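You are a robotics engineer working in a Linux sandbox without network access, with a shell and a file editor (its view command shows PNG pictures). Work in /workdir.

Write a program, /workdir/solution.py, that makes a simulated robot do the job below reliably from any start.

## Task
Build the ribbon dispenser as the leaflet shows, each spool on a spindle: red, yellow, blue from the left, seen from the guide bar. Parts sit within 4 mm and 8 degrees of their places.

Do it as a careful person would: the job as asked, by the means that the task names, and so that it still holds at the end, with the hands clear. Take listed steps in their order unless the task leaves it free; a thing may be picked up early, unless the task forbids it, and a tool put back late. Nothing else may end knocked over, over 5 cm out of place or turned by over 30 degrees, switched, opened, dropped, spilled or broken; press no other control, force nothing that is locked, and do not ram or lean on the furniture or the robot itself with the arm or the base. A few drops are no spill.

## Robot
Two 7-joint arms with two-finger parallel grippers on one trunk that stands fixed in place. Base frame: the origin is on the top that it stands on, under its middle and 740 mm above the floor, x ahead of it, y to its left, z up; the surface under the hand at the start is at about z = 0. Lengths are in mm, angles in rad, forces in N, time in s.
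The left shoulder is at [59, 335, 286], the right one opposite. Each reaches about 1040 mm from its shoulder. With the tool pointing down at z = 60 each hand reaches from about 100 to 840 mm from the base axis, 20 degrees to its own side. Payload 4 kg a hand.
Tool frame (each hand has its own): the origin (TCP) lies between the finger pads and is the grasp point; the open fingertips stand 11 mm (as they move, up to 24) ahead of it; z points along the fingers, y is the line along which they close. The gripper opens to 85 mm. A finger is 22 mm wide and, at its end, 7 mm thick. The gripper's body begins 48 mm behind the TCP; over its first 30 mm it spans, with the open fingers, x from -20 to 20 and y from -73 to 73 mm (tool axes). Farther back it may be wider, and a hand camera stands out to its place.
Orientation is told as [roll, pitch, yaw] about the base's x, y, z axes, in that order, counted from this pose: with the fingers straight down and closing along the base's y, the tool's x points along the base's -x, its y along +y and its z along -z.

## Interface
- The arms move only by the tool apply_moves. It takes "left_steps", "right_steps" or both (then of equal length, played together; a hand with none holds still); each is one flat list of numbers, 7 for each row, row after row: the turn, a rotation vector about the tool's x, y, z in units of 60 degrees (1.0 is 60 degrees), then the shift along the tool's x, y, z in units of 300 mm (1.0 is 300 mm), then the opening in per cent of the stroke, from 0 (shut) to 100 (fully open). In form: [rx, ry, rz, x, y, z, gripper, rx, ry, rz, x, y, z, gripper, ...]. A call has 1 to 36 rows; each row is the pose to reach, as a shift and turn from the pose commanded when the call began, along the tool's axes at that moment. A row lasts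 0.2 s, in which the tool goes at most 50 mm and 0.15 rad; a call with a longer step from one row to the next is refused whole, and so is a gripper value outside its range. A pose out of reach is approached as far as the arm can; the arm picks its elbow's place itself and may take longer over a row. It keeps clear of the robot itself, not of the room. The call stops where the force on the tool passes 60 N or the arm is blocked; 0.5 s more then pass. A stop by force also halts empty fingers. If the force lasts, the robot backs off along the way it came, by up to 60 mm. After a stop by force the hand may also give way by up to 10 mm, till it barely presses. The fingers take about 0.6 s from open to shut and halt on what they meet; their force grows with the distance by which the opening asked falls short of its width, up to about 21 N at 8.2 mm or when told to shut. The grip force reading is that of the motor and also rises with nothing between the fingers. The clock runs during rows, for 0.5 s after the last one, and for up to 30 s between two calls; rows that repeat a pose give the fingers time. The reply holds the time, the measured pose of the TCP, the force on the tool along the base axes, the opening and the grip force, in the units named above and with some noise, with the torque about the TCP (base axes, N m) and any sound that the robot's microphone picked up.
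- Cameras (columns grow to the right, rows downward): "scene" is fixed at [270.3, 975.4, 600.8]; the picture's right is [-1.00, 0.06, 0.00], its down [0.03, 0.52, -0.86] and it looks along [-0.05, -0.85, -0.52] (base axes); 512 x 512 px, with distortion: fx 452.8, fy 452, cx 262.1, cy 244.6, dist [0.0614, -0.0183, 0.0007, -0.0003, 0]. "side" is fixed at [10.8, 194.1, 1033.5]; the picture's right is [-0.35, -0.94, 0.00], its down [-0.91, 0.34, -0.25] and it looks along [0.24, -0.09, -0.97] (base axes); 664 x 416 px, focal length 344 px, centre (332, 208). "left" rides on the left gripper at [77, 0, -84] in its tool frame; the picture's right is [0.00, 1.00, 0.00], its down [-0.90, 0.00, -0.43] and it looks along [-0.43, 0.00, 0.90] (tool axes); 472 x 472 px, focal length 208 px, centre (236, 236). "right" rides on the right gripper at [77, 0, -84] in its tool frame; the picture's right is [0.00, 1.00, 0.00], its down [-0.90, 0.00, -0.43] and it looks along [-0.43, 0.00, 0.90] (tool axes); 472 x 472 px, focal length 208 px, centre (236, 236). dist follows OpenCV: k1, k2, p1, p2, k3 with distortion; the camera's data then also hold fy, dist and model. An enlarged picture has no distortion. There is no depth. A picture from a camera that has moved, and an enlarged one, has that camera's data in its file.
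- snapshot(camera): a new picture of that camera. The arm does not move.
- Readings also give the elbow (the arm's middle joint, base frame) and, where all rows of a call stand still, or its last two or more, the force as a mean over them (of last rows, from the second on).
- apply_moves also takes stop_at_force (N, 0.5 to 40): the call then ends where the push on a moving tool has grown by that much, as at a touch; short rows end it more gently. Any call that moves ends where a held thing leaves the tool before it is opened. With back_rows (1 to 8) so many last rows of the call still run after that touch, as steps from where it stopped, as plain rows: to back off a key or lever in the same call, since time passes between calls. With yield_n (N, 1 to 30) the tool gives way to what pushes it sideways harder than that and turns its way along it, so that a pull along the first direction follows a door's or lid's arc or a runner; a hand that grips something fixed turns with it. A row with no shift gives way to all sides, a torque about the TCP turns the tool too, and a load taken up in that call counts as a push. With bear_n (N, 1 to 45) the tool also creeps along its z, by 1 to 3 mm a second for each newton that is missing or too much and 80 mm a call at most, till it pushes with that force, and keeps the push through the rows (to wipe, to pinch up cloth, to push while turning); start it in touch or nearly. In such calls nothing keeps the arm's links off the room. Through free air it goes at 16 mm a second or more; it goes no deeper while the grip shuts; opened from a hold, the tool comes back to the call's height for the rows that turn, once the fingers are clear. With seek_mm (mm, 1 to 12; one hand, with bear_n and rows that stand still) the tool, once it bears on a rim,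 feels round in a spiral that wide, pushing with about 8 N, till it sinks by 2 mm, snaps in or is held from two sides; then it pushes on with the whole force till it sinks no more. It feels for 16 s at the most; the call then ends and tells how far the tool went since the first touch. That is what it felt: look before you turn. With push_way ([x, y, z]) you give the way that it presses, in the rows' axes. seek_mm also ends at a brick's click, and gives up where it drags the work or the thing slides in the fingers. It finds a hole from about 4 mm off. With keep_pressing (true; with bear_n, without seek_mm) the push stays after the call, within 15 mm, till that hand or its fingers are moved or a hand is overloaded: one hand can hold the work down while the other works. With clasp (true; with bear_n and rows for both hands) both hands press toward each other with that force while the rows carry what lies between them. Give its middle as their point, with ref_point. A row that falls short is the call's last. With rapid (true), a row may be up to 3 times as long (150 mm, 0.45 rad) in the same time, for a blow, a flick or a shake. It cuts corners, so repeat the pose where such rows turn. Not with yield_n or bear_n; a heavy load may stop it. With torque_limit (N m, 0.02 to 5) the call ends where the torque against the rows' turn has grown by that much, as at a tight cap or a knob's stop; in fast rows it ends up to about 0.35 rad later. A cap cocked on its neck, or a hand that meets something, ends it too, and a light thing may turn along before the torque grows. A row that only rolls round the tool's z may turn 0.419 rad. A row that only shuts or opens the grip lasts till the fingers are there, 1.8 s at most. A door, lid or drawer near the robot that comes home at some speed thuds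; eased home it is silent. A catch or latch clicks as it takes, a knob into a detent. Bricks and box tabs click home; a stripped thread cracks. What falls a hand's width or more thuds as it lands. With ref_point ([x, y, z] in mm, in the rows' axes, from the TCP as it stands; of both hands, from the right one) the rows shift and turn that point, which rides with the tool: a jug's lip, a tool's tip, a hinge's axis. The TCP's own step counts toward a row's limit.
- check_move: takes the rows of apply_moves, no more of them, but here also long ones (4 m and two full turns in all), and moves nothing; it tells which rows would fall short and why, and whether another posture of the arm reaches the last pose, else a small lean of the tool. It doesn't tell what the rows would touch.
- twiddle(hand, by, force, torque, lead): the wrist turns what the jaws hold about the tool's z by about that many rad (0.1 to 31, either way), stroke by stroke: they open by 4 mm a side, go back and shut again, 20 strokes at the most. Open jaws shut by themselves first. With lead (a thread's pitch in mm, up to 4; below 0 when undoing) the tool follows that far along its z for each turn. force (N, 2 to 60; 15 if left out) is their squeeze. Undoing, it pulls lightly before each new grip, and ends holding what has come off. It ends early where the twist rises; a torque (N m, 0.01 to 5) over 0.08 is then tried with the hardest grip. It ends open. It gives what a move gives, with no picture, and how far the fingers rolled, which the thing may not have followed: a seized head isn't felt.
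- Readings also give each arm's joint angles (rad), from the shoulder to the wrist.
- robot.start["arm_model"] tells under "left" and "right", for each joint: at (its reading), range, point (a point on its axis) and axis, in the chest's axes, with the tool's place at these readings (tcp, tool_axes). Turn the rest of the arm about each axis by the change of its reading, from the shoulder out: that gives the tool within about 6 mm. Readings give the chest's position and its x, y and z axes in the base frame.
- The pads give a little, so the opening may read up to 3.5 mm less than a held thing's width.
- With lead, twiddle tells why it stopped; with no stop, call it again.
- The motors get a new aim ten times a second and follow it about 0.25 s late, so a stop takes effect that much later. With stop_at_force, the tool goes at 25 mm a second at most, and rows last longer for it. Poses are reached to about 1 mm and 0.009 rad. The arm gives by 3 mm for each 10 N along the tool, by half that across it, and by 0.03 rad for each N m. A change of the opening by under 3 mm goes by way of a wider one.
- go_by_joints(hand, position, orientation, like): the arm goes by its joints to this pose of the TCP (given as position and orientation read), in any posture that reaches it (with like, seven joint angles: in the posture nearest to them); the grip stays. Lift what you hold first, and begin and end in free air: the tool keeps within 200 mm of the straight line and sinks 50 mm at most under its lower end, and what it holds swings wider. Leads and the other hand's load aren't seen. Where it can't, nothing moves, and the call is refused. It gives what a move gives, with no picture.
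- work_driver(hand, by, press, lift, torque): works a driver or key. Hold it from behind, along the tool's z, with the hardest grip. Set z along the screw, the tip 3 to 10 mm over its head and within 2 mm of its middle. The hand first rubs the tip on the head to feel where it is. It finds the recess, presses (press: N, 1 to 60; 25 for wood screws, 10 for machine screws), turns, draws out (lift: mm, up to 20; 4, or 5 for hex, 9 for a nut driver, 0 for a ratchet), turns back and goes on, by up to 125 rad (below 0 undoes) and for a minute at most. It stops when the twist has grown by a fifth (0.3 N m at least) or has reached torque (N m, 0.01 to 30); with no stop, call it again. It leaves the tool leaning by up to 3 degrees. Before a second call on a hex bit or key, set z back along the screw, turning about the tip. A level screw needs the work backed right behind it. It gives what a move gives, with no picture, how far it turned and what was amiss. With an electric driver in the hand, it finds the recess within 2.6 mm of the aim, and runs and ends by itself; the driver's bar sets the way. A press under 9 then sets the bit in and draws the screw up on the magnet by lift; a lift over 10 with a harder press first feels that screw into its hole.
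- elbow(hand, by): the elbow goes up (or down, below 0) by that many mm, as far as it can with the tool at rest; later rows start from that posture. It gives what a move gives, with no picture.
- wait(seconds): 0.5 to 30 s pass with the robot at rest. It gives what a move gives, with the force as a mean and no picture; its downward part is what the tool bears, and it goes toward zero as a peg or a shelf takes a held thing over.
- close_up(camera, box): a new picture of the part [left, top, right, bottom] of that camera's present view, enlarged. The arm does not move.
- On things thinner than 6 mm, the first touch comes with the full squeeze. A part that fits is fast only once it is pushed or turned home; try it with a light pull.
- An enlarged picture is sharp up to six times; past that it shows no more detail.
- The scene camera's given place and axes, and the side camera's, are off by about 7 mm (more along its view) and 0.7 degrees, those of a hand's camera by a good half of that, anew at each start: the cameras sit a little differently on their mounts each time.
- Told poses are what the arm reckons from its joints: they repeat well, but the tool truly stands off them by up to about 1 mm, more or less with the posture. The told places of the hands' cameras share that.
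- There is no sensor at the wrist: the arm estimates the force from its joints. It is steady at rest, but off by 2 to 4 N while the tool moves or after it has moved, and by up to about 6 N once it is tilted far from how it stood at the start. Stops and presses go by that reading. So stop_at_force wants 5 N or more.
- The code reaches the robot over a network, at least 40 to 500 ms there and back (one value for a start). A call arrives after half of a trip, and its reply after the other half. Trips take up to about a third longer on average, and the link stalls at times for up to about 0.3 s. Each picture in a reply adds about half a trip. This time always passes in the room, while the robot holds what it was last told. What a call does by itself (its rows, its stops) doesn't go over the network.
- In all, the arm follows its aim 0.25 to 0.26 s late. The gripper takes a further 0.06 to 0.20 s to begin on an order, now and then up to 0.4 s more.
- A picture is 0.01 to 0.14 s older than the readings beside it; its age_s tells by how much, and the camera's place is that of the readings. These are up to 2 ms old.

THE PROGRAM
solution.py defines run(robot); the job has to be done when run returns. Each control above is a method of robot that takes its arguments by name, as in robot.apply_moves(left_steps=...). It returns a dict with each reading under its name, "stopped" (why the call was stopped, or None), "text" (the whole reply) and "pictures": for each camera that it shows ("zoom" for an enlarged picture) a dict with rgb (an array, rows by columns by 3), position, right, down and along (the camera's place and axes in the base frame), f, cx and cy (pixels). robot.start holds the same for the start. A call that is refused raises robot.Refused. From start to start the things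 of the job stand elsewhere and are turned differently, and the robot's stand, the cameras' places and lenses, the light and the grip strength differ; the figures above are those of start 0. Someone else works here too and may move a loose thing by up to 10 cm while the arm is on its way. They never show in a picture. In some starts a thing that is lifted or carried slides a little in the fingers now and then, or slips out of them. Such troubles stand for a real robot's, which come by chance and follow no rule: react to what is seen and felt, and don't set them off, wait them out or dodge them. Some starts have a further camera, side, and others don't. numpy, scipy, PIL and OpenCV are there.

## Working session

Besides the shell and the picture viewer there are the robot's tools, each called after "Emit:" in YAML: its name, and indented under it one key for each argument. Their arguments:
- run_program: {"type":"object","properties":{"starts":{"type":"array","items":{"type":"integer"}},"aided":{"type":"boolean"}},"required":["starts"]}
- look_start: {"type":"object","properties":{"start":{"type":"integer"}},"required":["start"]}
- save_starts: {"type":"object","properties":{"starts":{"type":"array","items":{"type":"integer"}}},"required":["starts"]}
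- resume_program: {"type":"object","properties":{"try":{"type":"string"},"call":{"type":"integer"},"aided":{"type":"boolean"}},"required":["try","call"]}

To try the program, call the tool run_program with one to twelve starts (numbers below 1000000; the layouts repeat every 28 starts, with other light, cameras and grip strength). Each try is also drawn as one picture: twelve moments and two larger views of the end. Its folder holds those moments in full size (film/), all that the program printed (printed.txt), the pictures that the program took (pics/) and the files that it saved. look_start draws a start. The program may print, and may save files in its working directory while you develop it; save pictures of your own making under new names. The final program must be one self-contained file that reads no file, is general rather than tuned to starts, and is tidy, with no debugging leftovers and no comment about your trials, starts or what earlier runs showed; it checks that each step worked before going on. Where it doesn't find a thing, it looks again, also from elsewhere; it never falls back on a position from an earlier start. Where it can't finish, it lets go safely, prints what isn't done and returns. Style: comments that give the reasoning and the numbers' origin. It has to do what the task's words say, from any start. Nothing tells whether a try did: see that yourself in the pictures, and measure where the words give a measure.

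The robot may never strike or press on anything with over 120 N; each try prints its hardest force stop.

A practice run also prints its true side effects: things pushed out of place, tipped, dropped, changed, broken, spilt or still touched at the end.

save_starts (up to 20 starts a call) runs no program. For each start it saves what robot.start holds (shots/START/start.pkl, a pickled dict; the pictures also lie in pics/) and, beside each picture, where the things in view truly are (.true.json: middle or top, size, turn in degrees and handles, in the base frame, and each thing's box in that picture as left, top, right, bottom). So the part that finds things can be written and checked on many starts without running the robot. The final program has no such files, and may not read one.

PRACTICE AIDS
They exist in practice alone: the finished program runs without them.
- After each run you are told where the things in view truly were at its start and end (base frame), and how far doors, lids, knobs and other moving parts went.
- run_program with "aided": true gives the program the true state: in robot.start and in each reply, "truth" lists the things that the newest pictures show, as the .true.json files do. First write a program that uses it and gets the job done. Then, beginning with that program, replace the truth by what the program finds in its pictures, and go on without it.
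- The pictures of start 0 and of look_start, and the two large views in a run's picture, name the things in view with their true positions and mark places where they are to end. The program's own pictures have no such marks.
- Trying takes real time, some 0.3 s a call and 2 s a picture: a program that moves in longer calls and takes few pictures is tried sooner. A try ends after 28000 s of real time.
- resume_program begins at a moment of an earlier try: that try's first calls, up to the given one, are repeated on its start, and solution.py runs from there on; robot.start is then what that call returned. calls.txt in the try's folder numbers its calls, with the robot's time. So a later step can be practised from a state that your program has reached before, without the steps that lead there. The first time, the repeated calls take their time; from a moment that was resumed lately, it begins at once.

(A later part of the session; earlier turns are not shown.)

```bash
cd /workdir; cat src/40_arm.py src/50_hand.py src/55_scene.py
```

```text
# ----------------------------------------------------------------------------------------------
# Arms: kinematics from robot.start["arm_model"], and balls round the links for collisions.
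# ----------------------------------------------------------------------------------------------

TOOL_DOWN = frame(np.diag([-1.0, 1.0, -1.0]))       # the orientation that reads [0, 0, 0]
SWIVELS = np.array([0, 15, -15, 30, -30, 50, -50]) * DEG    # of the elbow, from straight up


def balls_along(start, end, radius):
    count = int(np.linalg.norm(np.subtract(end, start)) / radius) + 2
    return np.c_[np.linspace(start, end, count), np.full(count, radius)]


# In the tool frame: the hand camera, the box opposite it, the wrist's own sensor, the wrist.
HAND_BALLS = np.vstack([[(84, 0, -95, 22), (58, 0, -108, 12), (-43, 0, -90, 22), (-43, 0, -106, 22)],
                        balls_along((66, -30, -150), (66, 30, -150), 23),
                        balls_along((0, 0, -120), (0, 0, -270), 41)])
# The fingers at any opening, as the other hand has to reckon with them.
FINGER_BALLS = np.vstack([balls_along((0, -50, -60), (0, 50, -60), 34), balls_along((0, -40, -5), (0, 40, -5), 34)])


def about(axis, angles):
    """Rotation matrices about one axis, or one axis for each angle."""
    return Rotation.from_rotvec(np.asarray(angles)[:, None] * axis).as_matrix()


def zyz_angles(rotations):
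    """Angles about z, y, z; of the two solutions, the one with the smaller first angle."""
    first = np.arctan2(rotations[:, 1, 2], rotations[:, 0, 2])
    second = np.arccos(np.clip(rotations[:, 2, 2], -1, 1))
    third = np.arctan2(rotations[:, 2, 1], -rotations[:, 2, 0])
    flip = np.abs(first) > np.pi / 2
    return wrapped(first + flip * np.pi), np.where(flip, -second, second), wrapped(third + flip * np.pi)


def wrapped(angle):
    return (angle + np.pi) % (2 * np.pi) - np.pi


class Arm:
    """With all joints at zero the arm stands upright, its joints about z, y, z, y, z, y, z."""

    def __init__(self, model, chest):
        undo, self.points, self.axes = chest, [], []
        for axis, point, angle in zip(model["axis"], model["point"], model["at"]):
            axis, point = unit(np.array(axis, float)), np.array(point, float)
            self.points.append(apply(undo, point))
            self.axes.append(undo[:3, :3] @ axis)
            undo = undo @ shift(*point) @ turn(*(-angle * axis)) @ shift(*-point)
        tool_axes = Rotation.from_matrix(np.array(model["tool_axes"]).T).as_matrix()
        self.home = undo @ frame(tool_axes, model["tcp"])
        self.low, self.high = np.array(model["range"]).T
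        self.signs = np.sign([axis[2 - k % 2] for k, axis in enumerate(self.axes)])
        x, y = self.points[0][:2]
        self.shoulder, elbow, wrist = (np.array([x, y, self.points[k][2]]) for k in (1, 3, 5))
        self.upper, self.fore = elbow[2] - self.shoulder[2], wrist[2] - elbow[2]
        self.hand = self.home[2, 3] - wrist[2]
        side = np.array([0, 20.0, 0])
        groups = [(1, balls_along((x, y, 30), self.shoulder - 60 * UP, 47)),
                  (1, balls_along(self.shoulder - side, self.shoulder + side, 50)),
                  (3, balls_along(self.shoulder + 70 * UP, elbow - 70 * UP, 50)),
                  (4, balls_along(elbow - side, elbow + side, 51)),
                  (5, balls_along(elbow + 70 * UP, wrist - 55 * UP, 44)),
                  (6, balls_along(wrist - 0.7 * side, wrist + 0.7 * side, 41)),
                  (7, np.c_[apply(self.home, HAND_BALLS[:, :3]), HAND_BALLS[:, 3]])]
        self.link_of = np.concatenate([np.full(len(balls), link) for link, balls in groups])
        balls = np.vstack([balls for _, balls in groups])
        self.centres, self.radii = balls[:, :3], balls[:, 3]
        self.column = np.vstack([groups[0][1], np.r_[self.shoulder, 70]])      # at any heading

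    def links(self, postures):
        """For each posture, how the fixed foot and the seven links have moved from zero."""
        moved = [np.tile(np.eye(4), (len(postures), 1, 1))]
        for axis, point, angles in zip(self.axes, self.points, np.transpose(postures)):
            joint = moved[0].copy()
            joint[:, :3, :3] = about(axis, angles)
            joint[:, :3, 3] = point - joint[:, :3, :3] @ point
            moved.append(moved[-1] @ joint)
        return np.stack(moved, 1)

    def tools(self, postures):
        return self.links(postures)[:, 7] @ self.home

    def balls(self, postures):
        moved = self.links(postures)[:, self.link_of]
        return np.einsum("pbij,bj->pbi", moved[..., :3, :3], self.centres) + moved[..., :3, 3]

    def within(self, posture):
        return bool(np.all((posture > self.low + 0.02) & (posture < self.high - 0.02)))

    def solve(self, poses, swivels):
        """Postures for the poses, and their least room to a joint's end (below 0: out of reach).

        The closed form takes the joint axes to meet. They miss by some mm, so the wrist's aim is
        corrected by what the first answer falls short.
        """
        y_axis = np.array([0.0, 1.0, 0.0])
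        aim = poses[:, :3, 3] - self.hand * poses[:, :3, 2] - self.shoulder
        for _ in range(2):
            span = np.linalg.norm(aim, axis=1)
            cosine = (span ** 2 - self.upper ** 2 - self.fore ** 2) / (2 * self.upper * self.fore)
            bend = np.arccos(np.clip(cosine, -1, 1))
            lift = np.arccos(aim[:, 2] / span) - np.arctan2(self.fore * np.sin(bend),
                                                            self.upper + self.fore * np.cos(bend))
            azimuth = np.arctan2(aim[:, 1], aim[:, 0])
            facing = about(UP, azimuth)
            upper = about(unit(aim), swivels) @ facing @ about(y_axis, lift)
            first, second, third = zyz_angles(facing.transpose(0, 2, 1) @ upper)
            rest = (upper @ about(y_axis, bend)).transpose(0, 2, 1) @ poses[:, :3, :3] @ self.home[:3, :3].T
            postures = np.c_[wrapped(azimuth + first), second, third, bend,
                             np.transpose(zyz_angles(rest))] * self.signs
            aim = aim + poses[:, :3, 3] - self.tools(postures)[:, :3, 3]
        room = np.minimum(postures - self.low, self.high - postures)
        room[:, 3] = np.minimum(room[:, 3] * 3, bend - 0.3)     # a nearly straight arm tracks badly
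        room[:, 6] -= 0.25      # near its end the robot spares this joint by swinging the elbow
        return postures, room.min(1)


# ----------------------------------------------------------------------------------------------
# One hand: its moves, its grip and its camera.
# ----------------------------------------------------------------------------------------------

ROW_SHIFT, ROW_TURN, MOST_ROWS = 45.0, 0.14, 36      # a little under what a row may take
SHARPEST_BOX = 472 / 6                                # an enlargement is sharp up to six times


class Trouble(Exception):
    """A step did not go as planned; the job looks round again and goes on from what it sees."""


class Hopeless(Exception):
    """The job cannot be finished."""


class Hand:
    def __init__(self, robot, side):
        self.robot, self.side, self.other = robot, side, None
        start = robot.start
        chest = frame(np.transpose(start["chest axes"]), start["chest position"])
        self.arm = Arm(start["arm_model"][side], chest)
        self.read(start)
        self.aim, self.opening = self.pose, min(STROKE, self.width)
        self.mount = inverse(self.pose) @ View(start["pictures"][side]).told
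        self.load, self.grasp = None, None      # what it holds, as a Thing in the tool frame, and how
        self.park = self.posture
        self.failures = collections.Counter()       # how often each grasp has come to grief
        self.way_out = []       # poses that lead from between the things to free air, last first

    def read(self, reply):
        side = self.side
        rotation = Rotation.from_euler("xyz", reply[side + "_orientation"]).as_matrix()
        self.pose = frame(rotation, reply[side + "_position"]) @ TOOL_DOWN
        self.posture = np.array(reply[side + "_joint angles"], float)
        self.width = float(reply[side + "_width"])
        self.force = np.array(reply.get(side + "_mean force", reply[side + "_contact_force"]), float)  #dev

    def dropped(self):
        return self.load is not None and self.width < self.grasp.width / 2

    def take_reply(self, reply, aim):
        """Returns why the move did not end well, or None."""
        self.read(reply)
        why = reply["stopped"]
        if not why and "out of reach" in reply["text"] and apart(self.pose, aim)[0] > 3:
            why = "out of reach"
        self.aim = self.pose if why else aim
        return f"the {self.load.name} has left the fingers" if self.dropped() else why

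    def rows_to(self, poses, opening):
        """The flat list that apply_moves takes: steps from the present aim, along the tool's axes."""
        back, rows = inverse(self.aim), []
        for pose in poses:
            step = back @ pose
            rows += [*rotation_vector(step) / (60 * DEG), *step[:3, 3] / 300, 100 * opening / STROKE]
        return [float(number) for number in rows]

    def follow(self, poses, opening=None, **options):
        """Play one row for each pose. Returns why it was stopped, or None."""
        self.opening = self.opening if opening is None else float(np.clip(opening, 0, STROKE))
        for first in range(0, len(poses), MOST_ROWS):
            part = poses[first:first + MOST_ROWS]
            steps = {self.side + "_steps": self.rows_to(part, self.opening)}
            if why := self.take_reply(self.robot.apply_moves(**steps, **options), part[-1]):
                return why
        return None

    def move(self, goal, step=ROW_SHIFT, opening=None, rest=0, **options):
        """Go straight to the goal, and rest there for so many rows."""
        twist = twist_between(self.aim, goal)
        count = int(max(np.linalg.norm(twist[:3]) / step, np.linalg.norm(twist[3:]) / ROW_TURN)) + 1
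        poses = [nudged(self.aim, twist * (k + 1) / count) for k in range(count)]
        return self.follow(poses + [goal] * rest, opening, **options)

    def grip(self, opening):
        return self.follow([self.aim] * 2, opening)

    def swing(self, posture):
        """Go by the joints: rows that turn far let the elbow wander. Returns why it failed, or None."""
        pose = self.arm.tools(posture[None])[0]
        angles = Rotation.from_matrix((pose @ TOOL_DOWN)[:3, :3]).as_euler("xyz")
        try:
            reply = self.robot.go_by_joints(hand=self.side, position=pose[:3, 3].tolist(),
                                            orientation=angles.tolist(), like=posture.tolist())
        except self.robot.Refused as refusal:
            return f"refused: {refusal}"
        return self.take_reply(reply, pose)

    def balls(self, posture=None):
        posture = self.posture if posture is None else posture
        fingers = apply(self.arm.tools(posture[None])[0], FINGER_BALLS[:, :3])
        return np.vstack([np.c_[self.arm.balls(posture[None])[0], self.arm.radii],
                          np.c_[fingers, FINGER_BALLS[:, 3]]])

    def hanging_posture(self, radius, height, azimuth=0.0, wrist=0.0):
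        """The posture with the tool straight down, this far from the column."""
        x, y = self.arm.shoulder[:2] + radius * np.array([np.cos(azimuth), np.sin(azimuth)])
        pose = shift(x, y, height) @ turn(z=azimuth + np.pi) @ TOOL_DOWN
        return np.r_[self.arm.solve(pose[None], np.zeros(1))[0][0, :6], wrist]

    def parked(self):
        return np.abs(self.posture - self.park)[:6].max() < 0.25

    def held(self):
        """The load where it is now: a list of one Thing, or of none."""
        if self.load is None:
            return []
        return [Thing(self.load.name, self.load.shape, self.pose @ self.load.pose)]

    def give_up_load(self):
        """Hand the load back, with its pose in the base frame again."""
        part, self.load = self.load, None
        part.move_to(self.pose @ part.pose)
        return part

    def view_of(self, picture, blockers=()):
        fingers = Thing("fingers", hand_shape(round(min(self.width, STROKE))), self.pose)
        balls = np.vstack([self.balls()[np.flatnonzero(self.arm.link_of < 7)], self.other.balls()])
        view = View(picture, self.pose @ self.mount, [fingers, MAST, *blockers], balls)
        view.hand, view.tool = self, self.pose
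        return view

    def look(self, points=None, at_load=False):
        """A picture: the whole view, or enlarged to what shows these points."""
        blockers = [] if at_load else self.held()
        if points is None:
            return self.view_of(self.robot.snapshot(camera=self.side)["pictures"][self.side], blockers)
        whole = View(self.robot.start["pictures"][self.side], self.pose @ self.mount)
        pixels = np.clip(whole.project(np.array(points)), 0, whole.size)
        low, high = pixels.min(0), pixels.max(0)
        half = np.clip((high - low).max() + 12, SHARPEST_BOX, whole.size.min()) / 2
        middle = np.clip((low + high) / 2, half, whole.size - half)
        box = [round(float(value)) for value in (*(middle - half), *(middle + half))]
        return self.view_of(self.robot.close_up(camera=self.side, box=box)["pictures"]["zoom"], blockers)

    def calibrate(self, views, thing):
        """Find how the camera truly sits on the hand, from its pictures of one thing on the table.

        With the right mount, pictures from all sides agree on where the thing is.
        The thing's pose is corrected too. If too few pictures show it well, nothing changes.
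        """
        sightings = []
        for view in views:
            fit = fit_edges(thing.shape, thing.pose, [view], (15, 15, 8, 0.04, 0.04, 0.08),
                            search=slide_twists(14, 0.06))
            fit = fit_edges(thing.shape, fit.pose, [view], (8, 8, 8, 0.04, 0.04, 0.04))
            if fit.support > 0.6:
                wander = np.diag([0.2, 0.2, 0.2, 0.001, 0.001, 0.001]) ** 2     # of the arm's own reading
                weights = np.linalg.cholesky(np.linalg.inv(fit.variance + wander)).T
                sightings.append((view.tool, inverse(view.camera) @ fit.pose, weights))
        if len(sightings) < 3:
            note("calibrate FAILED", self.side)
            return

        def unpack(numbers):
            return (self.mount @ nudged(np.eye(4), numbers[:6]),
                    on_table(*numbers[6:]))

        def misfit(numbers):
            mount, pose = unpack(numbers)
            return np.concatenate([numbers[:6] / (4, 4, 4, 0.008, 0.008, 0.008)] + [    # the stated play
                weights @ twist_between(pose, tool @ mount @ seen) for tool, seen, weights in sightings])

        guess = np.r_[np.zeros(6), thing.pose[:2, 3], heading(thing.pose)]
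        solved = least_squares(misfit, guess, loss="soft_l1", x_scale="jac")
        note("calibrate", self.side, len(sightings), solved.x[:3], solved.x[3:6] * 1e3, np.abs(solved.fun).max())
        self.mount, thing.pose = unpack(solved.x)

# ----------------------------------------------------------------------------------------------
# What stands where, and ways for the arms between it. The robot keeps clear of itself but not
# of the room, so every move is checked here first.
# ----------------------------------------------------------------------------------------------

ARM_MARGIN = 6.0        # on top of the balls, which are a little larger than the links
TRAVEL_MARGIN = 16.0    # round the fingers and their load, between the places of work
AMPLE = 20.0            # more room than this is no better
CLUTTER_HEIGHT = 110.0  # of the tallest loose things, the gift boxes; all travel goes over it
NEAREST, FARTHEST = 255.0, 690.0    # how far from its column a hand can hang straight down

Way = collections.namedtuple("Way", "cost at empty loaded empty_posture loaded_posture")


def ball_gaps(points, balls):
    return (cdist(points, balls[:, :3]) - balls[:, 3]).min(1, initial=np.inf)


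def outline(width=STROKE / 2, load=None):
    """Sparse points on the fingers and on what they hold (a Thing in the tool frame)."""
    points = sparse_hand_points(round(width))
    return points if load is None else np.vstack([points, apply(load.pose, load.shape.sparse_filling)])


class Scene:
    def __init__(self):
        self.things = []
        self.clutter = LEAFLET.corners[:, 2].max()      # the height of what may stand about unseen
        self.fence = np.array([[0.0, 0.0, -1e4]])      # lines (a, b, c); inside, a x + b y + c < 0

    def fence_in(self, views, hands):
        """Where the table shows no wall stands, so the arms stay within the outline of what showed."""
        points = [hand.arm.shoulder[:2] + (x, y) for hand in hands for x in (-130, 130) for y in (-100, 100)]
        points += [corner[:2] for thing in self.things for corner in thing.bounds()]
        for view in views:
            table = (hue_names(view) == "table") & ~view.blocked
            table &= view.rgb[..., 1] > 0.7 * np.median(view.rgb[..., 1][table])   # dark grey is bluish too
            rows, columns = np.nonzero(cv2.erode(table.astype(np.uint8), np.ones((7, 7), np.uint8))[::4, ::4])
            rays = np.c_[(4 * np.c_[columns, rows] - view.centre) / view.f, np.ones(len(rows))] @ view.camera[:3, :3].T
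            rays = rays[rays[:, 2] < -0.3]
            points += list(view.eye[:2] - rays[:, :2] * view.eye[2] / rays[:, 2:])
        self.fence = ConvexHull(points).equations

    def gaps(self, centres, radii, fixed, spared, floor):
        """Room round each ball or point, up to AMPLE. `fixed` are the balls of the other arm."""
        low, high = centres.min(0), centres.max(0)
        reach = radii.max() + AMPLE

        def near(middles, sizes):
            return np.linalg.norm(np.clip(middles, low, high) - middles, axis=-1) < sizes + reach

        gaps = np.minimum(centres[:, 2] - floor, reach)
        for a, b, c in self.fence[(box_corners(low, high)[:, :2] @ self.fence[:, :2].T + self.fence[:, 2]).max(0) > -reach]:
            gaps = np.minimum(gaps, -(a * centres[:, 0] + b * centres[:, 1] + c))
        # From the robot's own parts, the fingers too keep the arm's margin.
        extra = np.maximum(ARM_MARGIN - radii, 0)
        for thing in [MAST, *self.things]:
            if thing not in spared and near(thing.middle, thing.shape.radius):
                gaps = np.minimum(gaps, thing.distance(centres, reach) - extra * (thing is MAST))
        return np.minimum(gaps, ball_gaps(centres, fixed[near(fixed[:, :3], fixed[:, 3])]) - extra) - radii

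    def arm_room(self, hand, postures, other=None, floor=0.0):
        """The least room in mm beyond the margin; other is the other arm's posture, if not its present one."""
        arm = hand.arm
        balls, radii, moving = arm.balls(postures), arm.radii + ARM_MARGIN, arm.link_of > 1
        least = self.gaps(balls[:, moving].reshape(-1, 3), np.tile(radii[moving], len(postures)),
                          hand.other.balls(other), (), floor).min()
        far_end, near_end = arm.link_of > 5, arm.link_of < 4
        own = np.linalg.norm(balls[:, far_end, None] - balls[:, None, near_end], axis=3)
        return min(least, AMPLE, (own - radii[far_end, None] - arm.radii[near_end]).min())

    def hand_room(self, hand, tools, points, margin, spared=(), other=None, floor=0.0):
        """The same for points that ride with the tool; they also keep clear of the hand's own column."""
        centres = (points @ tools[:, :3, :3].transpose(0, 2, 1) + tools[:, None, :3, 3]).reshape(-1, 3)
        fixed = np.vstack([hand.other.balls(other), hand.arm.column])
        return self.gaps(centres, np.full(1, margin), fixed, spared, floor).min()

    def room(self, hand, postures, points, margin, other=None, floor=0.0):
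        return min(self.arm_room(hand, postures, other, floor),
                   self.hand_room(hand, hand.arm.tools(postures), points, margin, (), other, floor))

    def way(self, hand, at, empty, loaded, width, held, load, part):
        """How the hand can come to the part at the pose `at` and leave it, or None.

        empty and loaded are the corners of the two paths, as shifts from `at` out to free air;
        width and held are the fingers' openings on them. The cost grows as the room to obstacles and to the joints' ends gets scarce. The other
        arm is taken to be parked.
        """
        corners = np.array([*empty[::-1], np.zeros(3), *loaded])
        legs = [np.linspace(a, b, int(np.linalg.norm(b - a) / 15) + 2) for a, b in zip(corners, corners[1:])]
        poses = np.tile(at, (sum(map(len, legs)), 1, 1))
        poses[:, :3, 3] += np.vstack(legs)
        turning_point = sum(map(len, legs[:len(empty)]))
        parked = hand.other.park
        for swivel in SWIVELS:
            postures, spare = hand.arm.solve(poses, np.full(len(poses), swivel))
            if spare.min() < 0.04 or np.abs(np.diff(postures, axis=0)).max() > 0.4:
                WHY.append("ik")  #dev
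                continue
            wide = self.arm_room(hand, postures, parked)
            if wide >= 0:
                break
            WHY.append("arm%.0f" % wide)  #dev
        else:
            return None
        room = functools.partial(self.hand_room, hand, other=parked)
        body = apply(load.pose, load.shape.sparse_filling)
        seats = [thing for thing in self.things if thing.distance(apply(at, body), 4).min() < 4]
        if (room(poses[:1], outline(width), TRAVEL_MARGIN) < 0
                or room(poses[-1:], outline(load=load), TRAVEL_MARGIN) < 0
                or room(poses[turning_point + 1:], body, 3, seats + [part], floor=-3) < 0
                or room(poses[:turning_point + 2], hand_points(round(width)), 0.5, [part], floor=-1) < 0
                or room(poses[turning_point:], hand_points(round(held)), 0.5, [part], floor=-1) < 0):
            WHY.append("fingers %.1f %.1f %.1f %.1f %.1f" % (room(poses[:1], outline(width), TRAVEL_MARGIN), room(poses[-1:], outline(load=load), TRAVEL_MARGIN), room(poses[turning_point + 1:], body, 3, seats + [part]), room(poses[:turning_point + 2], hand_points(round(width)), 0.5, [part], floor=-1), room(poses[turning_point:], hand_points(round(held)), 0.5, [part], floor=-1)))  #dev
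            return None
        cost = abs(swivel) + 1 - wide / AMPLE + max(0.0, 1 - spare.min() / 0.25)
        return Way(cost, at, empty, loaded, postures[0], postures[-1])

    def stepping_stones(self, hand, ends):
        """Postures to go by: the ends raised or drawn in and out, and rings round the column."""
        arm, poses = hand.arm, []
        tools = arm.tools(ends)
        for tool in tools:
            outward = unit((tool[:3, 3] - arm.shoulder) * (1, 1, 0))
            poses += [shift(*(out * outward + up * UP)) @ tool
                      for out in (0, 70, -70) for up in (0, 70, 160) if out or up]
        stones, slack = arm.solve(np.array(poses), np.zeros(len(poses)))
        stones = list(stones[slack > 0])
        for radius, height in ((290, 260), (400, 260), (300, 420), (230, 520)):
            ring = hand.hanging_posture(radius, height)
            for azimuth, wrist in itertools.product(np.arange(-150, 151, 30) * DEG, ends[:, 6]):
                stones.append(np.r_[azimuth * arm.signs[0], ring[1:6], wrist])
        return stones

    def route(self, hand, goal):
        """Postures that lead to the goal, with a clear straight line in joint space between them."""
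        points = outline(hand.width, hand.load)
        ends = np.array([hand.posture, goal])
        room = functools.partial(self.room, hand, points=points, margin=TRAVEL_MARGIN,
                                 floor=self.clutter + ARM_MARGIN - TRAVEL_MARGIN)
        # An end that is already closer than the margin may stay that close, but no closer.
        least = min(0.0, room(ends) - 2)

        def clear(a, b):
            sweep = np.abs(b - a) @ (700, 700, 500, 600, 300, 330, 130)     # mm for each rad, at most
            postures = np.linspace(a, b, int(sweep / 30) + 3)
            tools = hand.arm.tools(postures)
            track = tools[:, :3, 3]
            # What go_by_joints accepts, with some room: 200 mm off the line, 50 mm under its end.
            if np.linalg.norm(track - np.linspace(track[0], track[-1], len(track)), axis=1).max() > 150:
                return False
            if track[:, 2].min() < min(track[0, 2], track[-1, 2]) - 35:
                return False
            if hand.load is not None and hand.load.shape in SPOOLS.values():    # its spindle is loose
                slope = np.abs((tools @ hand.load.pose)[:, 2, 0])
                if slope.max() > max(slope[0], slope[-1]) + 4 * DEG:
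                    return False
            return room(postures) >= least

        if clear(*ends):
            return [goal]
        stones = self.stepping_stones(hand, ends)
        nodes = np.array([*ends, *(stone for stone in stones if room(stone[None]) > 0)])
        lengths, checked = cdist(nodes, nodes) + 0.5, set()
        for _ in range(300):        # the shortest way, with its legs checked only when it uses them
            total, before = dijkstra(lengths, indices=1, return_predecessors=True)
            if np.isinf(total[0]):
                break
            path = [0]
            while path[-1] != 1:
                path.append(before[path[-1]])
            for a, b in zip(path, path[1:]):
                if (a, b) not in checked and not clear(nodes[a], nodes[b]):
                    lengths[a, b] = lengths[b, a] = 0       # no leg
                    break
                checked.add((a, b))
            else:
                return list(nodes[path[1:]])
        raise Trouble(f"no clear way for the {hand.side} hand")
```

```bash
cd /workdir; cat src/58_grasp.py src/60_work.py
```

```text
# ----------------------------------------------------------------------------------------------
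# Grasps, and choosing the hand and the grasp for a step.
# ----------------------------------------------------------------------------------------------

CARRY_HEIGHT = CLUTTER_HEIGHT + 15      # of a load's underside
LEANS = np.array([0, 6, -6, 12, -12, 20, -20, 28, -28, 36, -36, 45, -45, 54, -54]) * DEG
ROLLS = np.r_[LEANS, np.arange(75, 286, 30) * DEG]
FLIPS = (0.0, np.pi)
END_HOLD = 6.5          # how much of a spindle is between the pads
TAKE, PUT, THREAD = "take", "put", "thread"

Plan = collections.namedtuple("Plan", "cost hand part grasp pick")


class Grasp:
    """The tool's pose in the part's frame, the width held, the openings to come with and to let go."""

    def __init__(self, cost, tool, width, opening, release, plain=True):
        self.cost, self.tool = cost, tool
        self.width, self.opening, self.release = width, opening, release
        self.plain = plain      # fit for building with; the others only right a fallen part

    def as_held(self, load):
        return Grasp(0.0, inverse(load.pose), self.width, self.opening, self.release, self.plain)


def pinch(point, behind_tips, width, yaw, lean=0.0):
    """The tool that closes to this width on a point, that far behind the fingertips.

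    At yaw 0 it closes along y. It leans about its closing line.
    """
    return shift(*point) @ turn(z=yaw) @ TOOL_DOWN @ turn(y=lean) @ shift(z=behind_tips - tip_ahead(width))


def cheek_grasps():
    # Across the thickness, 29 mm deep, so that the knuckles clear the next cheek. Best is over
    # the centre of mass; the back and the slope serve where something stands close.
    for cost, point in ((0.0, (0, 4, 58)), (0.8, (0, 29, 54)), (1.2, (0, -12, 48))):
        for lean, flip in itertools.product(LEANS, FLIPS):
            yield Grasp(cost, pinch(point, 13, 14, np.pi / 2 + flip, lean), 14, 28, 23)


def spindle_grasps():
    # By the last 6.5 mm of an end, which overhangs the rest by 8.5 mm. A deep hold survives a
    # slide; on the bare table the fingertips can reach only 4.5 mm under the axis.
    point = (21.5 - END_HOLD + PAD_HALF_WIDTH, 0, 0)
    for (cost, depth), flip in itertools.product(((0.0, 16), (0.5, 10), (1.0, 4.5)), FLIPS):
        yield Grasp(cost, pinch(point, depth, 12, flip), 12, 24, 19)


def spool_grasps():
    # Across the ribbon, from rim to rim. Where the hand has to come from far to the side, only
    # a shallow hold keeps the lower finger off the rails.
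    for (cost, depth), lean in itertools.product(((0.0, 18), (0.6, 8)), LEANS[[0, 3, 4, 5, 6]]):
        yield Grasp(cost + 5 * abs(lean), pinch((0, 0, 0), depth, 56, 0, lean), 56, 65, 62)


def bar_grasps():
    # At its middle. Between bar and spool a finger fits only if it holds just the top 6 mm.
    for (cost, height), lean in itertools.product(((0.0, -2.0), (0.5, 6.9)), LEANS[:7]):
        yield Grasp(cost + 4 * abs(lean), pinch((0, 0, height), 3, 7.6, 0, lean), 7.6, 24, 11)


GRASPS = {CHEEK: list(cheek_grasps()), SPINDLE: list(spindle_grasps()), BAR: list(bar_grasps()),
          **{shape: list(spool_grasps()) for shape in SPOOLS.values()}}


def same_poses(shape, pose):
    """All poses in which the part looks as it does in this one."""
    if shape in ROUND:
        return [levelled(pose) @ turn(x=roll) @ turn(z=flip) for roll in ROLLS for flip in FLIPS]
    return [pose @ turn(z=flip) for flip in FLIPS[:2 if shape is BAR else 1]]


def slant_of(tool):
    return np.arccos(np.clip(-tool[2, 2], -1, 1))


def way_to(scene, hand, part, pose, grasp, how):
    """The way to the part when it is at this pose: empty along the fingers, loaded straight up.

    A spindle goes into its spool lengthwise. Next to the mast the way up may slant away from it,
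    or a part may first be drawn out from under its bracket.
    """
    at, shape = pose @ grasp.tool, part.shape
    width = grasp.opening if how == TAKE else grasp.release
    lowest = min(apply(pose, shape.corners)[:, 2].min(), apply(at, hand_shape(width).corners)[:, 2].min())
    if how == THREAD:
        empty = loaded = [37 * np.sign(grasp.tool[0, 3]) * pose[:3, 0]]
    else:
        depth = tip_ahead(width) - apply(inverse(grasp.tool), shape.corners)[:, 2].min()
        empty = [-at[:3, 2] * min(depth + 10, 60)]
        loaded = [(50 if how == PUT and shape in SPOOLS.values() else 20) * UP]
    load = Thing(part.name, shape, inverse(grasp.tool))
    top, paths = (CARRY_HEIGHT - lowest) * UP, []
    if np.hypot(*pose[:2, 3]) < 170:
        away = unit(pose[:3, 3] * (1, 1, 0) + (40, 0, 0))
        paths += [(empty, loaded, top + 50 * away)]
        paths += [(empty, [30 * away + 3 * UP], top + 50 * away)] * (how == TAKE)
    for empty, loaded, top in [(empty, loaded, top), *paths]:
        way = scene.way(hand, at, *([*path, path[-1] * (1, 1, 0) + top] for path in (empty, loaded)),
                        width, grasp.width, load, part)
        if way is not None:
            return way
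    return None


def best_way(scene, hand, part, pose, grasp, how):
    """The cheapest way over all poses that are the same to the part; upright tools are cheap."""
    best = None
    for same in sorted(same_poses(part.shape, pose), key=lambda same: slant_of(same @ grasp.tool)):
        cost = 2 * slant_of(same @ grasp.tool)
        if cost > 2.1 or (best is not None and cost >= best.cost):
            break
        if how == THREAD:       # the fingers end up behind the spindle, pushing
            same = same @ shift(END_HOLD * np.sign(grasp.tool[0, 3]))
        way = way_to(scene, hand, part, same, grasp, how)
        if way is not None and (best is None or cost + way.cost < best.cost):
            best = way._replace(cost=cost + way.cost)
    return best


def choices(hands, part, pose, plain=True):
    """(own cost, least cost of a way, hand, grasp) for the part at this pose, cheapest first."""
    found = []
    for hand, grasp in itertools.product(hands, GRASPS[part.shape]):
        if grasp.plain or not plain:
            cost = grasp.cost + 0.3 * hand.parked() + hand.failures[grasp]
            slant = 0.0 if part.shape in ROUND else slant_of(pose @ grasp.tool)
            found.append((cost, 2 * slant, hand, grasp))
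    return sorted(found, key=lambda choice: choice[0] + 2 * choice[1])


def holds(scene, hands, part, pose, how):
    """Yield a Plan for each hand and grasp that serves for the part at this pose, the plain ones first."""
    for cost, _, hand, grasp in choices(hands, part, pose, how != TAKE):
        way = best_way(scene, hand, part, pose, grasp, how)
        if way is not None:
            yield Plan(cost + way.cost, hand, part, grasp, way)


def best_plans(scene, hands, part, targets, how):
    """For each target pose the cheapest way to take the part and bring it there, or None."""
    best = [None] * len(targets)
    for cost, least, hand, grasp in choices(hands, part, part.pose):
        hopeful = [k for k, plan in enumerate(best) if plan is None or plan.cost > cost + 2 * least]
        pick = best_way(scene, hand, part, part.pose, grasp, TAKE) if hopeful else None
        for k in hopeful if pick else []:
            place = best_way(scene, hand, part, targets[k], grasp, how)
            if place is not None and (best[k] is None or cost + pick.cost + place.cost < best[k].cost):
                best[k] = Plan(cost + pick.cost + place.cost, hand, part, grasp, pick)
    return best

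# ----------------------------------------------------------------------------------------------
# Getting about, and knowing where things are.
# ----------------------------------------------------------------------------------------------

WRIST_TURNS = (-2.1, 0.0, 2.1)      # three views all round, clear of the last joint's ends
TABLE = ((-160.0, -760.0), (800.0, 760.0))      # as far as the hands reach
ROOM = ((-300.0, -1000.0), (1100.0, 1000.0))
MIDDLE = np.array([330.0, 0.0, 0.0])            # where both hands work well
LOOKOUTS = [np.array([x, y, 0.0]) for x in (150, 480) for y in (-480, -160, 160, 480)]
ON_TABLE = (4, 4, 0.3, 0.002, 0.002, 0.06)      # doubts about a thing that stands on the table
ANYHOW = (5, 5, 3, 0.1, 0.1, 0.15)
GOOD_SUPPORT = 0.65     # a right fit has 0.8 or more, a wrong one seldom over 0.55

# What is on the table at the start: name, shape, how many, and the height of its origin.
STOCK = [*((f"{colour} spool", shape, 1, SPOOL_SEAT_Z) for colour, shape in SPOOLS.items()),
         ("spool rest", SPOOL_REST, 1, 0), ("spindle rest", SPINDLE_REST, 1, 0),
         ("bar", BAR, 1, 10), ("cheek", CHEEK, 4, 0)]
REST_SEATS = {SPOOL_REST: [shift(0, y, SPOOL_SEAT_Z) for y in SPOOL_SEATS],
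              SPINDLE_REST: [shift(0, y, SPINDLE_SEAT_Z) for y in SPINDLE_SEATS]}


def carries(carrier, part):
    """Whether the part is a spindle in this spool, or lies on this base or rest."""
    x, y, z = apply(inverse(carrier.pose), part.middle)
    if carrier.shape in SPOOLS.values():
        return part.shape is SPINDLE and abs(x) < 25 and np.hypot(y, z) < 4
    half = carrier.shape.corners.max(0)
    return carrier.shape.core in CARRIERS and part.shape in STANCES and abs(x) < half[0] and abs(y) < half[1]


class Workplace:
    def __init__(self, robot):
        self.hands = left, right = Hand(robot, "left"), Hand(robot, "right")
        left.other, right.other = right, left
        self.scene, self.views, self.base = Scene(), [], None
        self.first_views = []       # from the survey: they tell where the table is bare
        self.missing = []           # things that have to be looked for, with their last poses
        _JOB[0] = self  #dev

    def named(self, name):
        return [thing for thing in self.scene.things if thing.name == name]

    def others(self, *things):
        return [other for other in self.scene.things if other not in things]

    def holder(self):
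        return next((hand for hand in self.hands if hand.load is not None), None)

    def put_in(self, thing):
        self.scene.things += thing.family()

    def take_out(self, thing):
        self.scene.things = self.others(*thing.family())
        for other in self.scene.things + [hand.load for hand in self.hands if hand.load is not None]:
            other.riders = [rider for rider in other.riders if rider is not thing]

    def sort_riders(self):
        """A spindle rides with its spool rather than with what the spool lies on."""
        free = list(self.scene.things)
        for carrier in sorted(self.scene.things, key=lambda thing: thing.shape.radius):
            carrier.riders = [part for part in free if carries(carrier, part)]
            free = [part for part in free if part not in carrier.riders]

    def lose(self, thing):
        """Strike the thing off the scene. Returns the Trouble to raise."""
        self.take_out(thing)
        self.missing.append(thing)
        return Trouble(f"the {thing.name} is not where it should be")

    # ---- moving ----

    def step(self, hand, goal, what, **options):
        if why := hand.move(goal, **options):
            raise Trouble(f"{what}: {why}")

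    def swing(self, hand, posture):
        why = hand.swing(posture)
        note("leg", hand.side, posture, np.abs(hand.posture - posture).max(), why)
        if why:
            raise Trouble(f"the {hand.side} arm on its way: {why}")

    def withdraw(self, hand):
        while hand.way_out:
            self.step(hand, hand.way_out[-1], "drawing back", step=20)
            hand.way_out.pop()

    def travel(self, hand, posture):
        for leg in self.scene.route(hand, posture):
            self.swing(hand, leg)

    def go(self, hand, posture):
        """Only one hand works at a time; the other waits high beside its column."""
        other = hand.other
        if not other.parked():
            self.travel(other, np.r_[other.park[:6], other.posture[6].clip(-2.1, 2.1)])
        self.travel(hand, posture)

    def choose_parks(self):
        """Each hand waits 650 mm up, over the other's wrist, and to its own side if no wall is there."""
        for hand in self.hands:
            outward = np.sign(hand.arm.shoulder[1]) * hand.arm.signs[0]
            for degrees in (45, 25, 0, 70, -20, -40):
                hand.park = np.array([outward * degrees * DEG, -0.1, 0, 0.82, 0, 1.95, 0])
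                sweep = np.array([np.r_[hand.park[:6], wrist] for wrist in np.linspace(-2.1, 2.1, 7)])
                if self.scene.room(hand, sweep, outline(STROKE), 20, np.zeros(7)) > 0:
                    break
            note("park", hand.side, degrees)

    # ---- looking ----

    def look_round(self, hand, close=None):
        """Take whole views with the wrist turned all round. Returns enlarged ones of `close`."""
        if hand.load is None and hand.opening < STROKE:
            hand.grip(STROKE)
        enlarged, posture = [], hand.posture
        for wrist in WRIST_TURNS[::-1 if posture[6] > 0 else 1]:
            if abs(wrist - hand.posture[6]) > 0.2:
                self.swing(hand, np.r_[posture[:6], wrist])
            self.views.append(hand.look())
            if close is not None:
                enlarged.append(hand.look(close.bounds(15)))
        return enlarged

    def viewpoint(self, hand, point, height):
        """The posture nearest over the point in which the hand can look round, or None."""
        offsets = np.mgrid[-400:401:40, -400:401:40].reshape(2, -1).T
        for offset in sorted(offsets, key=np.linalg.norm):
            away = point[:2] + offset - hand.arm.shoulder[:2]
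            if NEAREST < np.linalg.norm(away) < FARTHEST:
                posture = hand.hanging_posture(np.linalg.norm(away), height, np.arctan2(away[1], away[0]))
                sweep = np.array([np.r_[posture[:6], wrist] for wrist in np.linspace(-2.1, 2.1, 9)])
                if hand.arm.within(posture) and self.scene.room(
                        hand, sweep, outline(STROKE, hand.load), 25, hand.other.park) > 10:
                    return np.r_[posture[:6], np.copysign(2.1, hand.posture[6])]
        return None

    def look_down_on(self, point, height=260, close=None, hands=None):
        """Look round over the point with the hand that gets nearest; a load is never parked."""
        options = []
        for hand in hands or ([self.holder()] if self.holder() else self.hands):
            posture = self.viewpoint(hand, point, max(height, self.scene.clutter + 65))
            if posture is not None:
                miss = np.linalg.norm((hand.arm.tools(posture[None])[0, :3, 3] - point)[:2])
                options.append((miss + 40 * hand.parked(), hand, posture))
        for _, hand, posture in sorted(options, key=lambda option: option[0]):
            try:
                self.go(hand, posture)
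                return self.look_round(hand, close)
            except Trouble:     # other places will do as well
                if hand.dropped():
                    raise
        return []

    def lookouts(self, near):
        """Yields at once, and then after each further look from a place ever farther from `near`."""
        yield
        for point in sorted(LOOKOUTS, key=lambda point: np.linalg.norm(point - near)):
            self.look_down_on(point)
            yield

    def add(self, name, shape, height=0, least_support=0.72):
        """Find one more thing of this shape that stands as it does at the start."""
        for _ in self.lookouts(MIDDLE):
            area = ROOM if shape is LEAFLET else TABLE
            for fit in find(shape, [shift(z=height)], self.views, self.scene.things, area):
                if fit.support > least_support:
                    note("find", name, np.r_[fit.pose[:3, 3], heading(fit.pose) / DEG], sorted([f[:3] for f in FINDS], key=lambda f: -f[0] - f[1])[:3]); FINDS.clear()  #dev
                    self.scene.things.append(Thing(name, shape, fit.pose))
                    return self.scene.things[-1]
            note("nofind", name, sorted([f[:3] for f in FINDS], key=lambda f: -f[0] - f[1])[:3]); FINDS.clear()  #dev
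        raise Hopeless(f"the {name} is nowhere to be seen")

    def survey(self):
        # Nothing is known yet, so the hands first only rise over the leaflet's height and turn.
        for hand in self.hands:
            self.step(hand, shift(z=max(0.0, 330 - hand.aim[2, 3])) @ hand.aim, "rising")
            self.look_round(hand)
        self.scene.fence_in(self.views, self.hands)
        self.choose_parks()
        # Till the cameras are calibrated their pictures disagree by some mm, so less support will do.
        leaflet = self.add("leaflet", LEAFLET, 0, 0.45)
        self.scene.clutter = CLUTTER_HEIGHT
        self.scene.fence_in(self.views, self.hands)
        self.base = self.add("base", BASE, 0, 0.55)
        for hand in self.hands:
            enlarged = self.look_down_on(self.base.middle, 220, self.base, [hand])
            hand.calibrate([view for view in self.views if view.hand is hand] + enlarged, self.base)
        for view in self.views:
            view.camera = view.tool @ view.hand.mount
        self.take_out(leaflet)
        fits = find(LEAFLET, [np.eye(4)], self.views, self.scene.things, ROOM, [leaflet.pose])
        leaflet.pose = max(fits, key=lambda fit: fit.support).pose if fits else leaflet.pose
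        note("leaflet", np.r_[leaflet.pose[:3, 3], heading(leaflet.pose) / DEG], sorted([f[:3] for f in FINDS], key=lambda f: -f[1])[:3]); FINDS.clear()  #dev
        self.put_in(leaflet)
        for name, shape, count, height in STOCK:
            for _ in range(count):
                self.add(name, shape, height)
        # The spindles are too small to find from afar; each is seen from close before it is taken.
        for seat in REST_SEATS[SPINDLE_REST]:
            self.put_in(Thing("spindle", SPINDLE, self.named("spindle rest")[0].pose @ seat))
        self.scene.fence_in(self.views, self.hands)
        self.first_views = list(self.views)

    def bare(self, points):
        """Whether the survey saw the table at all these points: gift boxes stand about too."""
        seen = np.zeros(len(points), bool)
        for view in self.first_views:
            pixels, shown = view.open_at(points)
            columns, rows = pixels[shown].round().astype(int).T
            seen[shown] |= hue_names(view)[rows, columns] == "table"
        return seen.all()

    # ---- finding again what has fallen or was moved ----

    def rest_seats(self, thing):
        """The free seats on the rest that is made for this thing."""
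        rest = SPINDLE_REST if thing.shape is SPINDLE else SPOOL_REST if thing.shape in ROUND else None
        return [other.pose @ seat for other in self.scene.things if other.shape is rest
                for seat in REST_SEATS[rest] if all(
                    np.linalg.norm((other.pose @ seat)[:3, 3] - part.middle) > 20 for part in other.riders)]

    def hiding_places(self, thing):
        """Poses, off the bare table, in which the thing may well be found."""
        return self.rest_seats(thing) + [thing.pose]

    def verify(self, thing, pose):
        """Look at the pose from close, from three sides. If the thing is there, it is put there."""
        trial = Thing(thing.name, thing.shape, pose)
        enlarged = self.look_down_on(trial.middle, 220, trial)
        doubt = ANYHOW if thing.shape in STANCES else ON_TABLE
        fit = fit_edges(thing.shape, pose, enlarged, doubt, self.scene.things,
                        slide_twists(6, min(0.2, 6 / thing.shape.radius)) + [(0, 0, 2 * doubt[2], 0, 0, 0)])
        note("verify", thing.name, round(fit.support, 2), fit.count, fit.pose[:3, 3], twist_between(pose, fit.pose) * (1, 1, 1, 1e3, 1e3, 1e3))
        if fit.support < GOOD_SUPPORT or fit.count < 60:
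            return False
        if thing.shape not in STANCES and fit.pose[:3, 0] @ thing.pose[:3, 0] < 0:
            return self.verify(thing, fit.pose @ turn(z=np.pi))     # the same, but for what it carries
        thing.move_to(fit.pose)
        return True

    def locate(self, thing):
        """Look for the thing, first near its last place. Returns whether it was found."""
        tried, stances = [], STANCES.get(thing.shape, [np.eye(4)])
        for _ in self.lookouts(thing.middle):
            fits = find(thing.shape, stances, self.views, self.scene.things, TABLE, self.hiding_places(thing))
            note("locate", thing.name, [(f[:3], f[3][:3, 3].round().tolist()) for f in sorted(FINDS, key=lambda f: -f[0] - f[1])[:4]]); FINDS.clear()  #dev
            for pose in [fit.pose for fit in fits[:3]] + [thing.pose]:
                corners = apply(pose, thing.shape.corners)
                if all(cdist(corners, before).min(1).max() > 6 for before in tried):
                    tried.append(corners)
                    if self.verify(thing, pose):
                        return True
        return False

    def review(self, near):
        """What stood near this point and no longer shows there is missing too."""
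        for thing in sorted(self.scene.things, key=lambda thing: -thing.shape.radius):
            if thing in self.scene.things and thing.shape not in (LEAFLET, SPINDLE) and (
                    np.linalg.norm((thing.middle - near)[:2]) < 250):
                fit = fit_edges(thing.shape, thing.pose, self.views, ON_TABLE, self.others(thing),
                                slide_twists(3, 3 / thing.shape.radius))
                note("review", thing.name, round(fit.support, 2), fit.count)
                if fit.count > 50 and fit.support < 0.55:
                    self.lose(thing)

    def look_again(self):
        near = self.missing[0].middle
        self.views = []
        self.look_down_on(near)
        self.review(near)
        while self.missing:
            thing = max(self.missing, key=lambda thing: thing.shape.radius)
            if not self.locate(thing) and thing.shape not in REST_SEATS:
                raise Hopeless(f"the {thing.name} is nowhere to be seen")
            self.missing.remove(thing)
            self.put_in(thing)

    # ---- measuring from close ----

    def measure(self, hand, thing, doubt=ON_TABLE, reach=5.0, view=None):
        """Fit the thing to a close picture. Returns whether it is there."""
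        view = view or hand.look(thing.bounds(reach))
        fit = fit_edges(thing.shape, thing.pose, [view], doubt, self.others(thing),
                        slide_twists(reach, min(0.15, reach / thing.shape.radius)))
        note("measure", thing.name, round(fit.support, 2), fit.count, twist_between(thing.pose, fit.pose) * (1, 1, 1, 1e3, 1e3, 1e3))
        if fit.support < GOOD_SUPPORT or fit.count < 25:
            return False
        thing.move_to(fit.pose)
        return True

    def sight(self, hand, thing, doubt=ON_TABLE):
        """Measure the thing, which must be about where the plan took it to be."""
        before = thing.pose
        if not self.measure(hand, thing, doubt):
            raise self.lose(thing)
        if apart(before, thing.pose)[0] > 6:
            raise Trouble(f"the {thing.name} has moved")

    def measure_load(self, hand, known):
        """Fit the load to a picture. It may have slid or turned between the pads, but not across them.

        It counts as unmoved unless the picture speaks against that: a half hidden load would fit
        many poses. Returns whether it was recognised.
        """
        held = hand.held()[0]
        x, y, z = hand.pose[:3, :3].T
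        lever = held.pose[:3, 3] - apply(hand.pose, (0, 0, tip_ahead(hand.width) - 10))
        along_x, along_y, along_z = (np.r_[axis, 0, 0, 0] for axis in (x, y, z))
        about_x, about_y, about_z = (np.r_[np.cross(axis, lever), axis] for axis in (x, y, z))
        doubt = np.array([3 * along_x, 0.7 * along_y, 3 * along_z, 0.01 * about_x, 0.08 * about_y, 0.01 * about_z])

        def searched(pose):
            return fit_edges(held.shape, pose, [view], doubt, self.scene.things,
                             [5 * along_x, 5 * along_z, 0.14 * about_y, along_y])

        view = hand.look(held.bounds(5), at_load=True)
        unmoved = fit_edges(held.shape, held.pose, [view], doubt * (0.05 if known else 0.3), self.scene.things)
        fit = searched(held.pose)
        note("load free", held.name, round(unmoved.support, 2), round(fit.support, 2), fit.count, twist_between(hand.load.pose, inverse(hand.pose) @ fit.pose) * (1, 1, 1, 1e3, 1e3, 1e3))
        fit = unmoved if unmoved.support > fit.support - 0.08 else fit
        if fit.support < 0.78:      # it has slid far: downward, and swinging about the pads
            view = hand.look(held.bounds(25), at_load=True)
            swung = [shift(*pivot) @ turn(*angle * y) @ shift(*-pivot) @ held.pose
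                     for pivot in [held.pose[:3, 3] - lever] for angle in (0, 0.25, -0.25, 0.5, -0.5)]
            fits = [searched(shift(z=-sunk) @ pose) for pose in swung for sunk in (0, 8, 16, 24)]
            fit = max(fits, key=lambda fit: fit.support * fit.count / (fit.count + 20))
        note("load", held.name, round(fit.support, 2), fit.count, twist_between(hand.load.pose, inverse(hand.pose) @ fit.pose) * (1, 1, 1, 1e3, 1e3, 1e3))
        if fit.support < GOOD_SUPPORT or fit.count < 25:
            return False
        hand.load.move_to(inverse(hand.pose) @ fit.pose)
        return True

    def stick_out(self, hand, spool, reach):
        """How far along the spool's axis its spindle is off the middle, or None if none shows."""
        pose = shift(z=-BORE_PLAY) @ spool.pose
        x, y, z = pose[:3, :3].T
        doubt = np.array([np.r_[reach * x, 0, 0, 0], np.r_[0.3 * y, 0, 0, 0], np.r_[0.3 * z, 0, 0, 0],
                          *(np.r_[0, 0, 0, 0.005 * axis] for axis in (x, y, z))])
        view = hand.look(Thing("spindle", SPINDLE, pose).bounds(reach), at_load=True)
        others = [thing for thing in self.scene.things if thing.shape is not SPINDLE]
        fit = fit_edges(SPINDLE, pose, [view], doubt, others + [spool], doubt[:1])
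        offset = (inverse(spool.pose) @ fit.pose)[0, 3]
        note("stick", round(fit.support, 2), fit.count, offset)
        return offset if fit.support > GOOD_SUPPORT and fit.count > 12 else None
```

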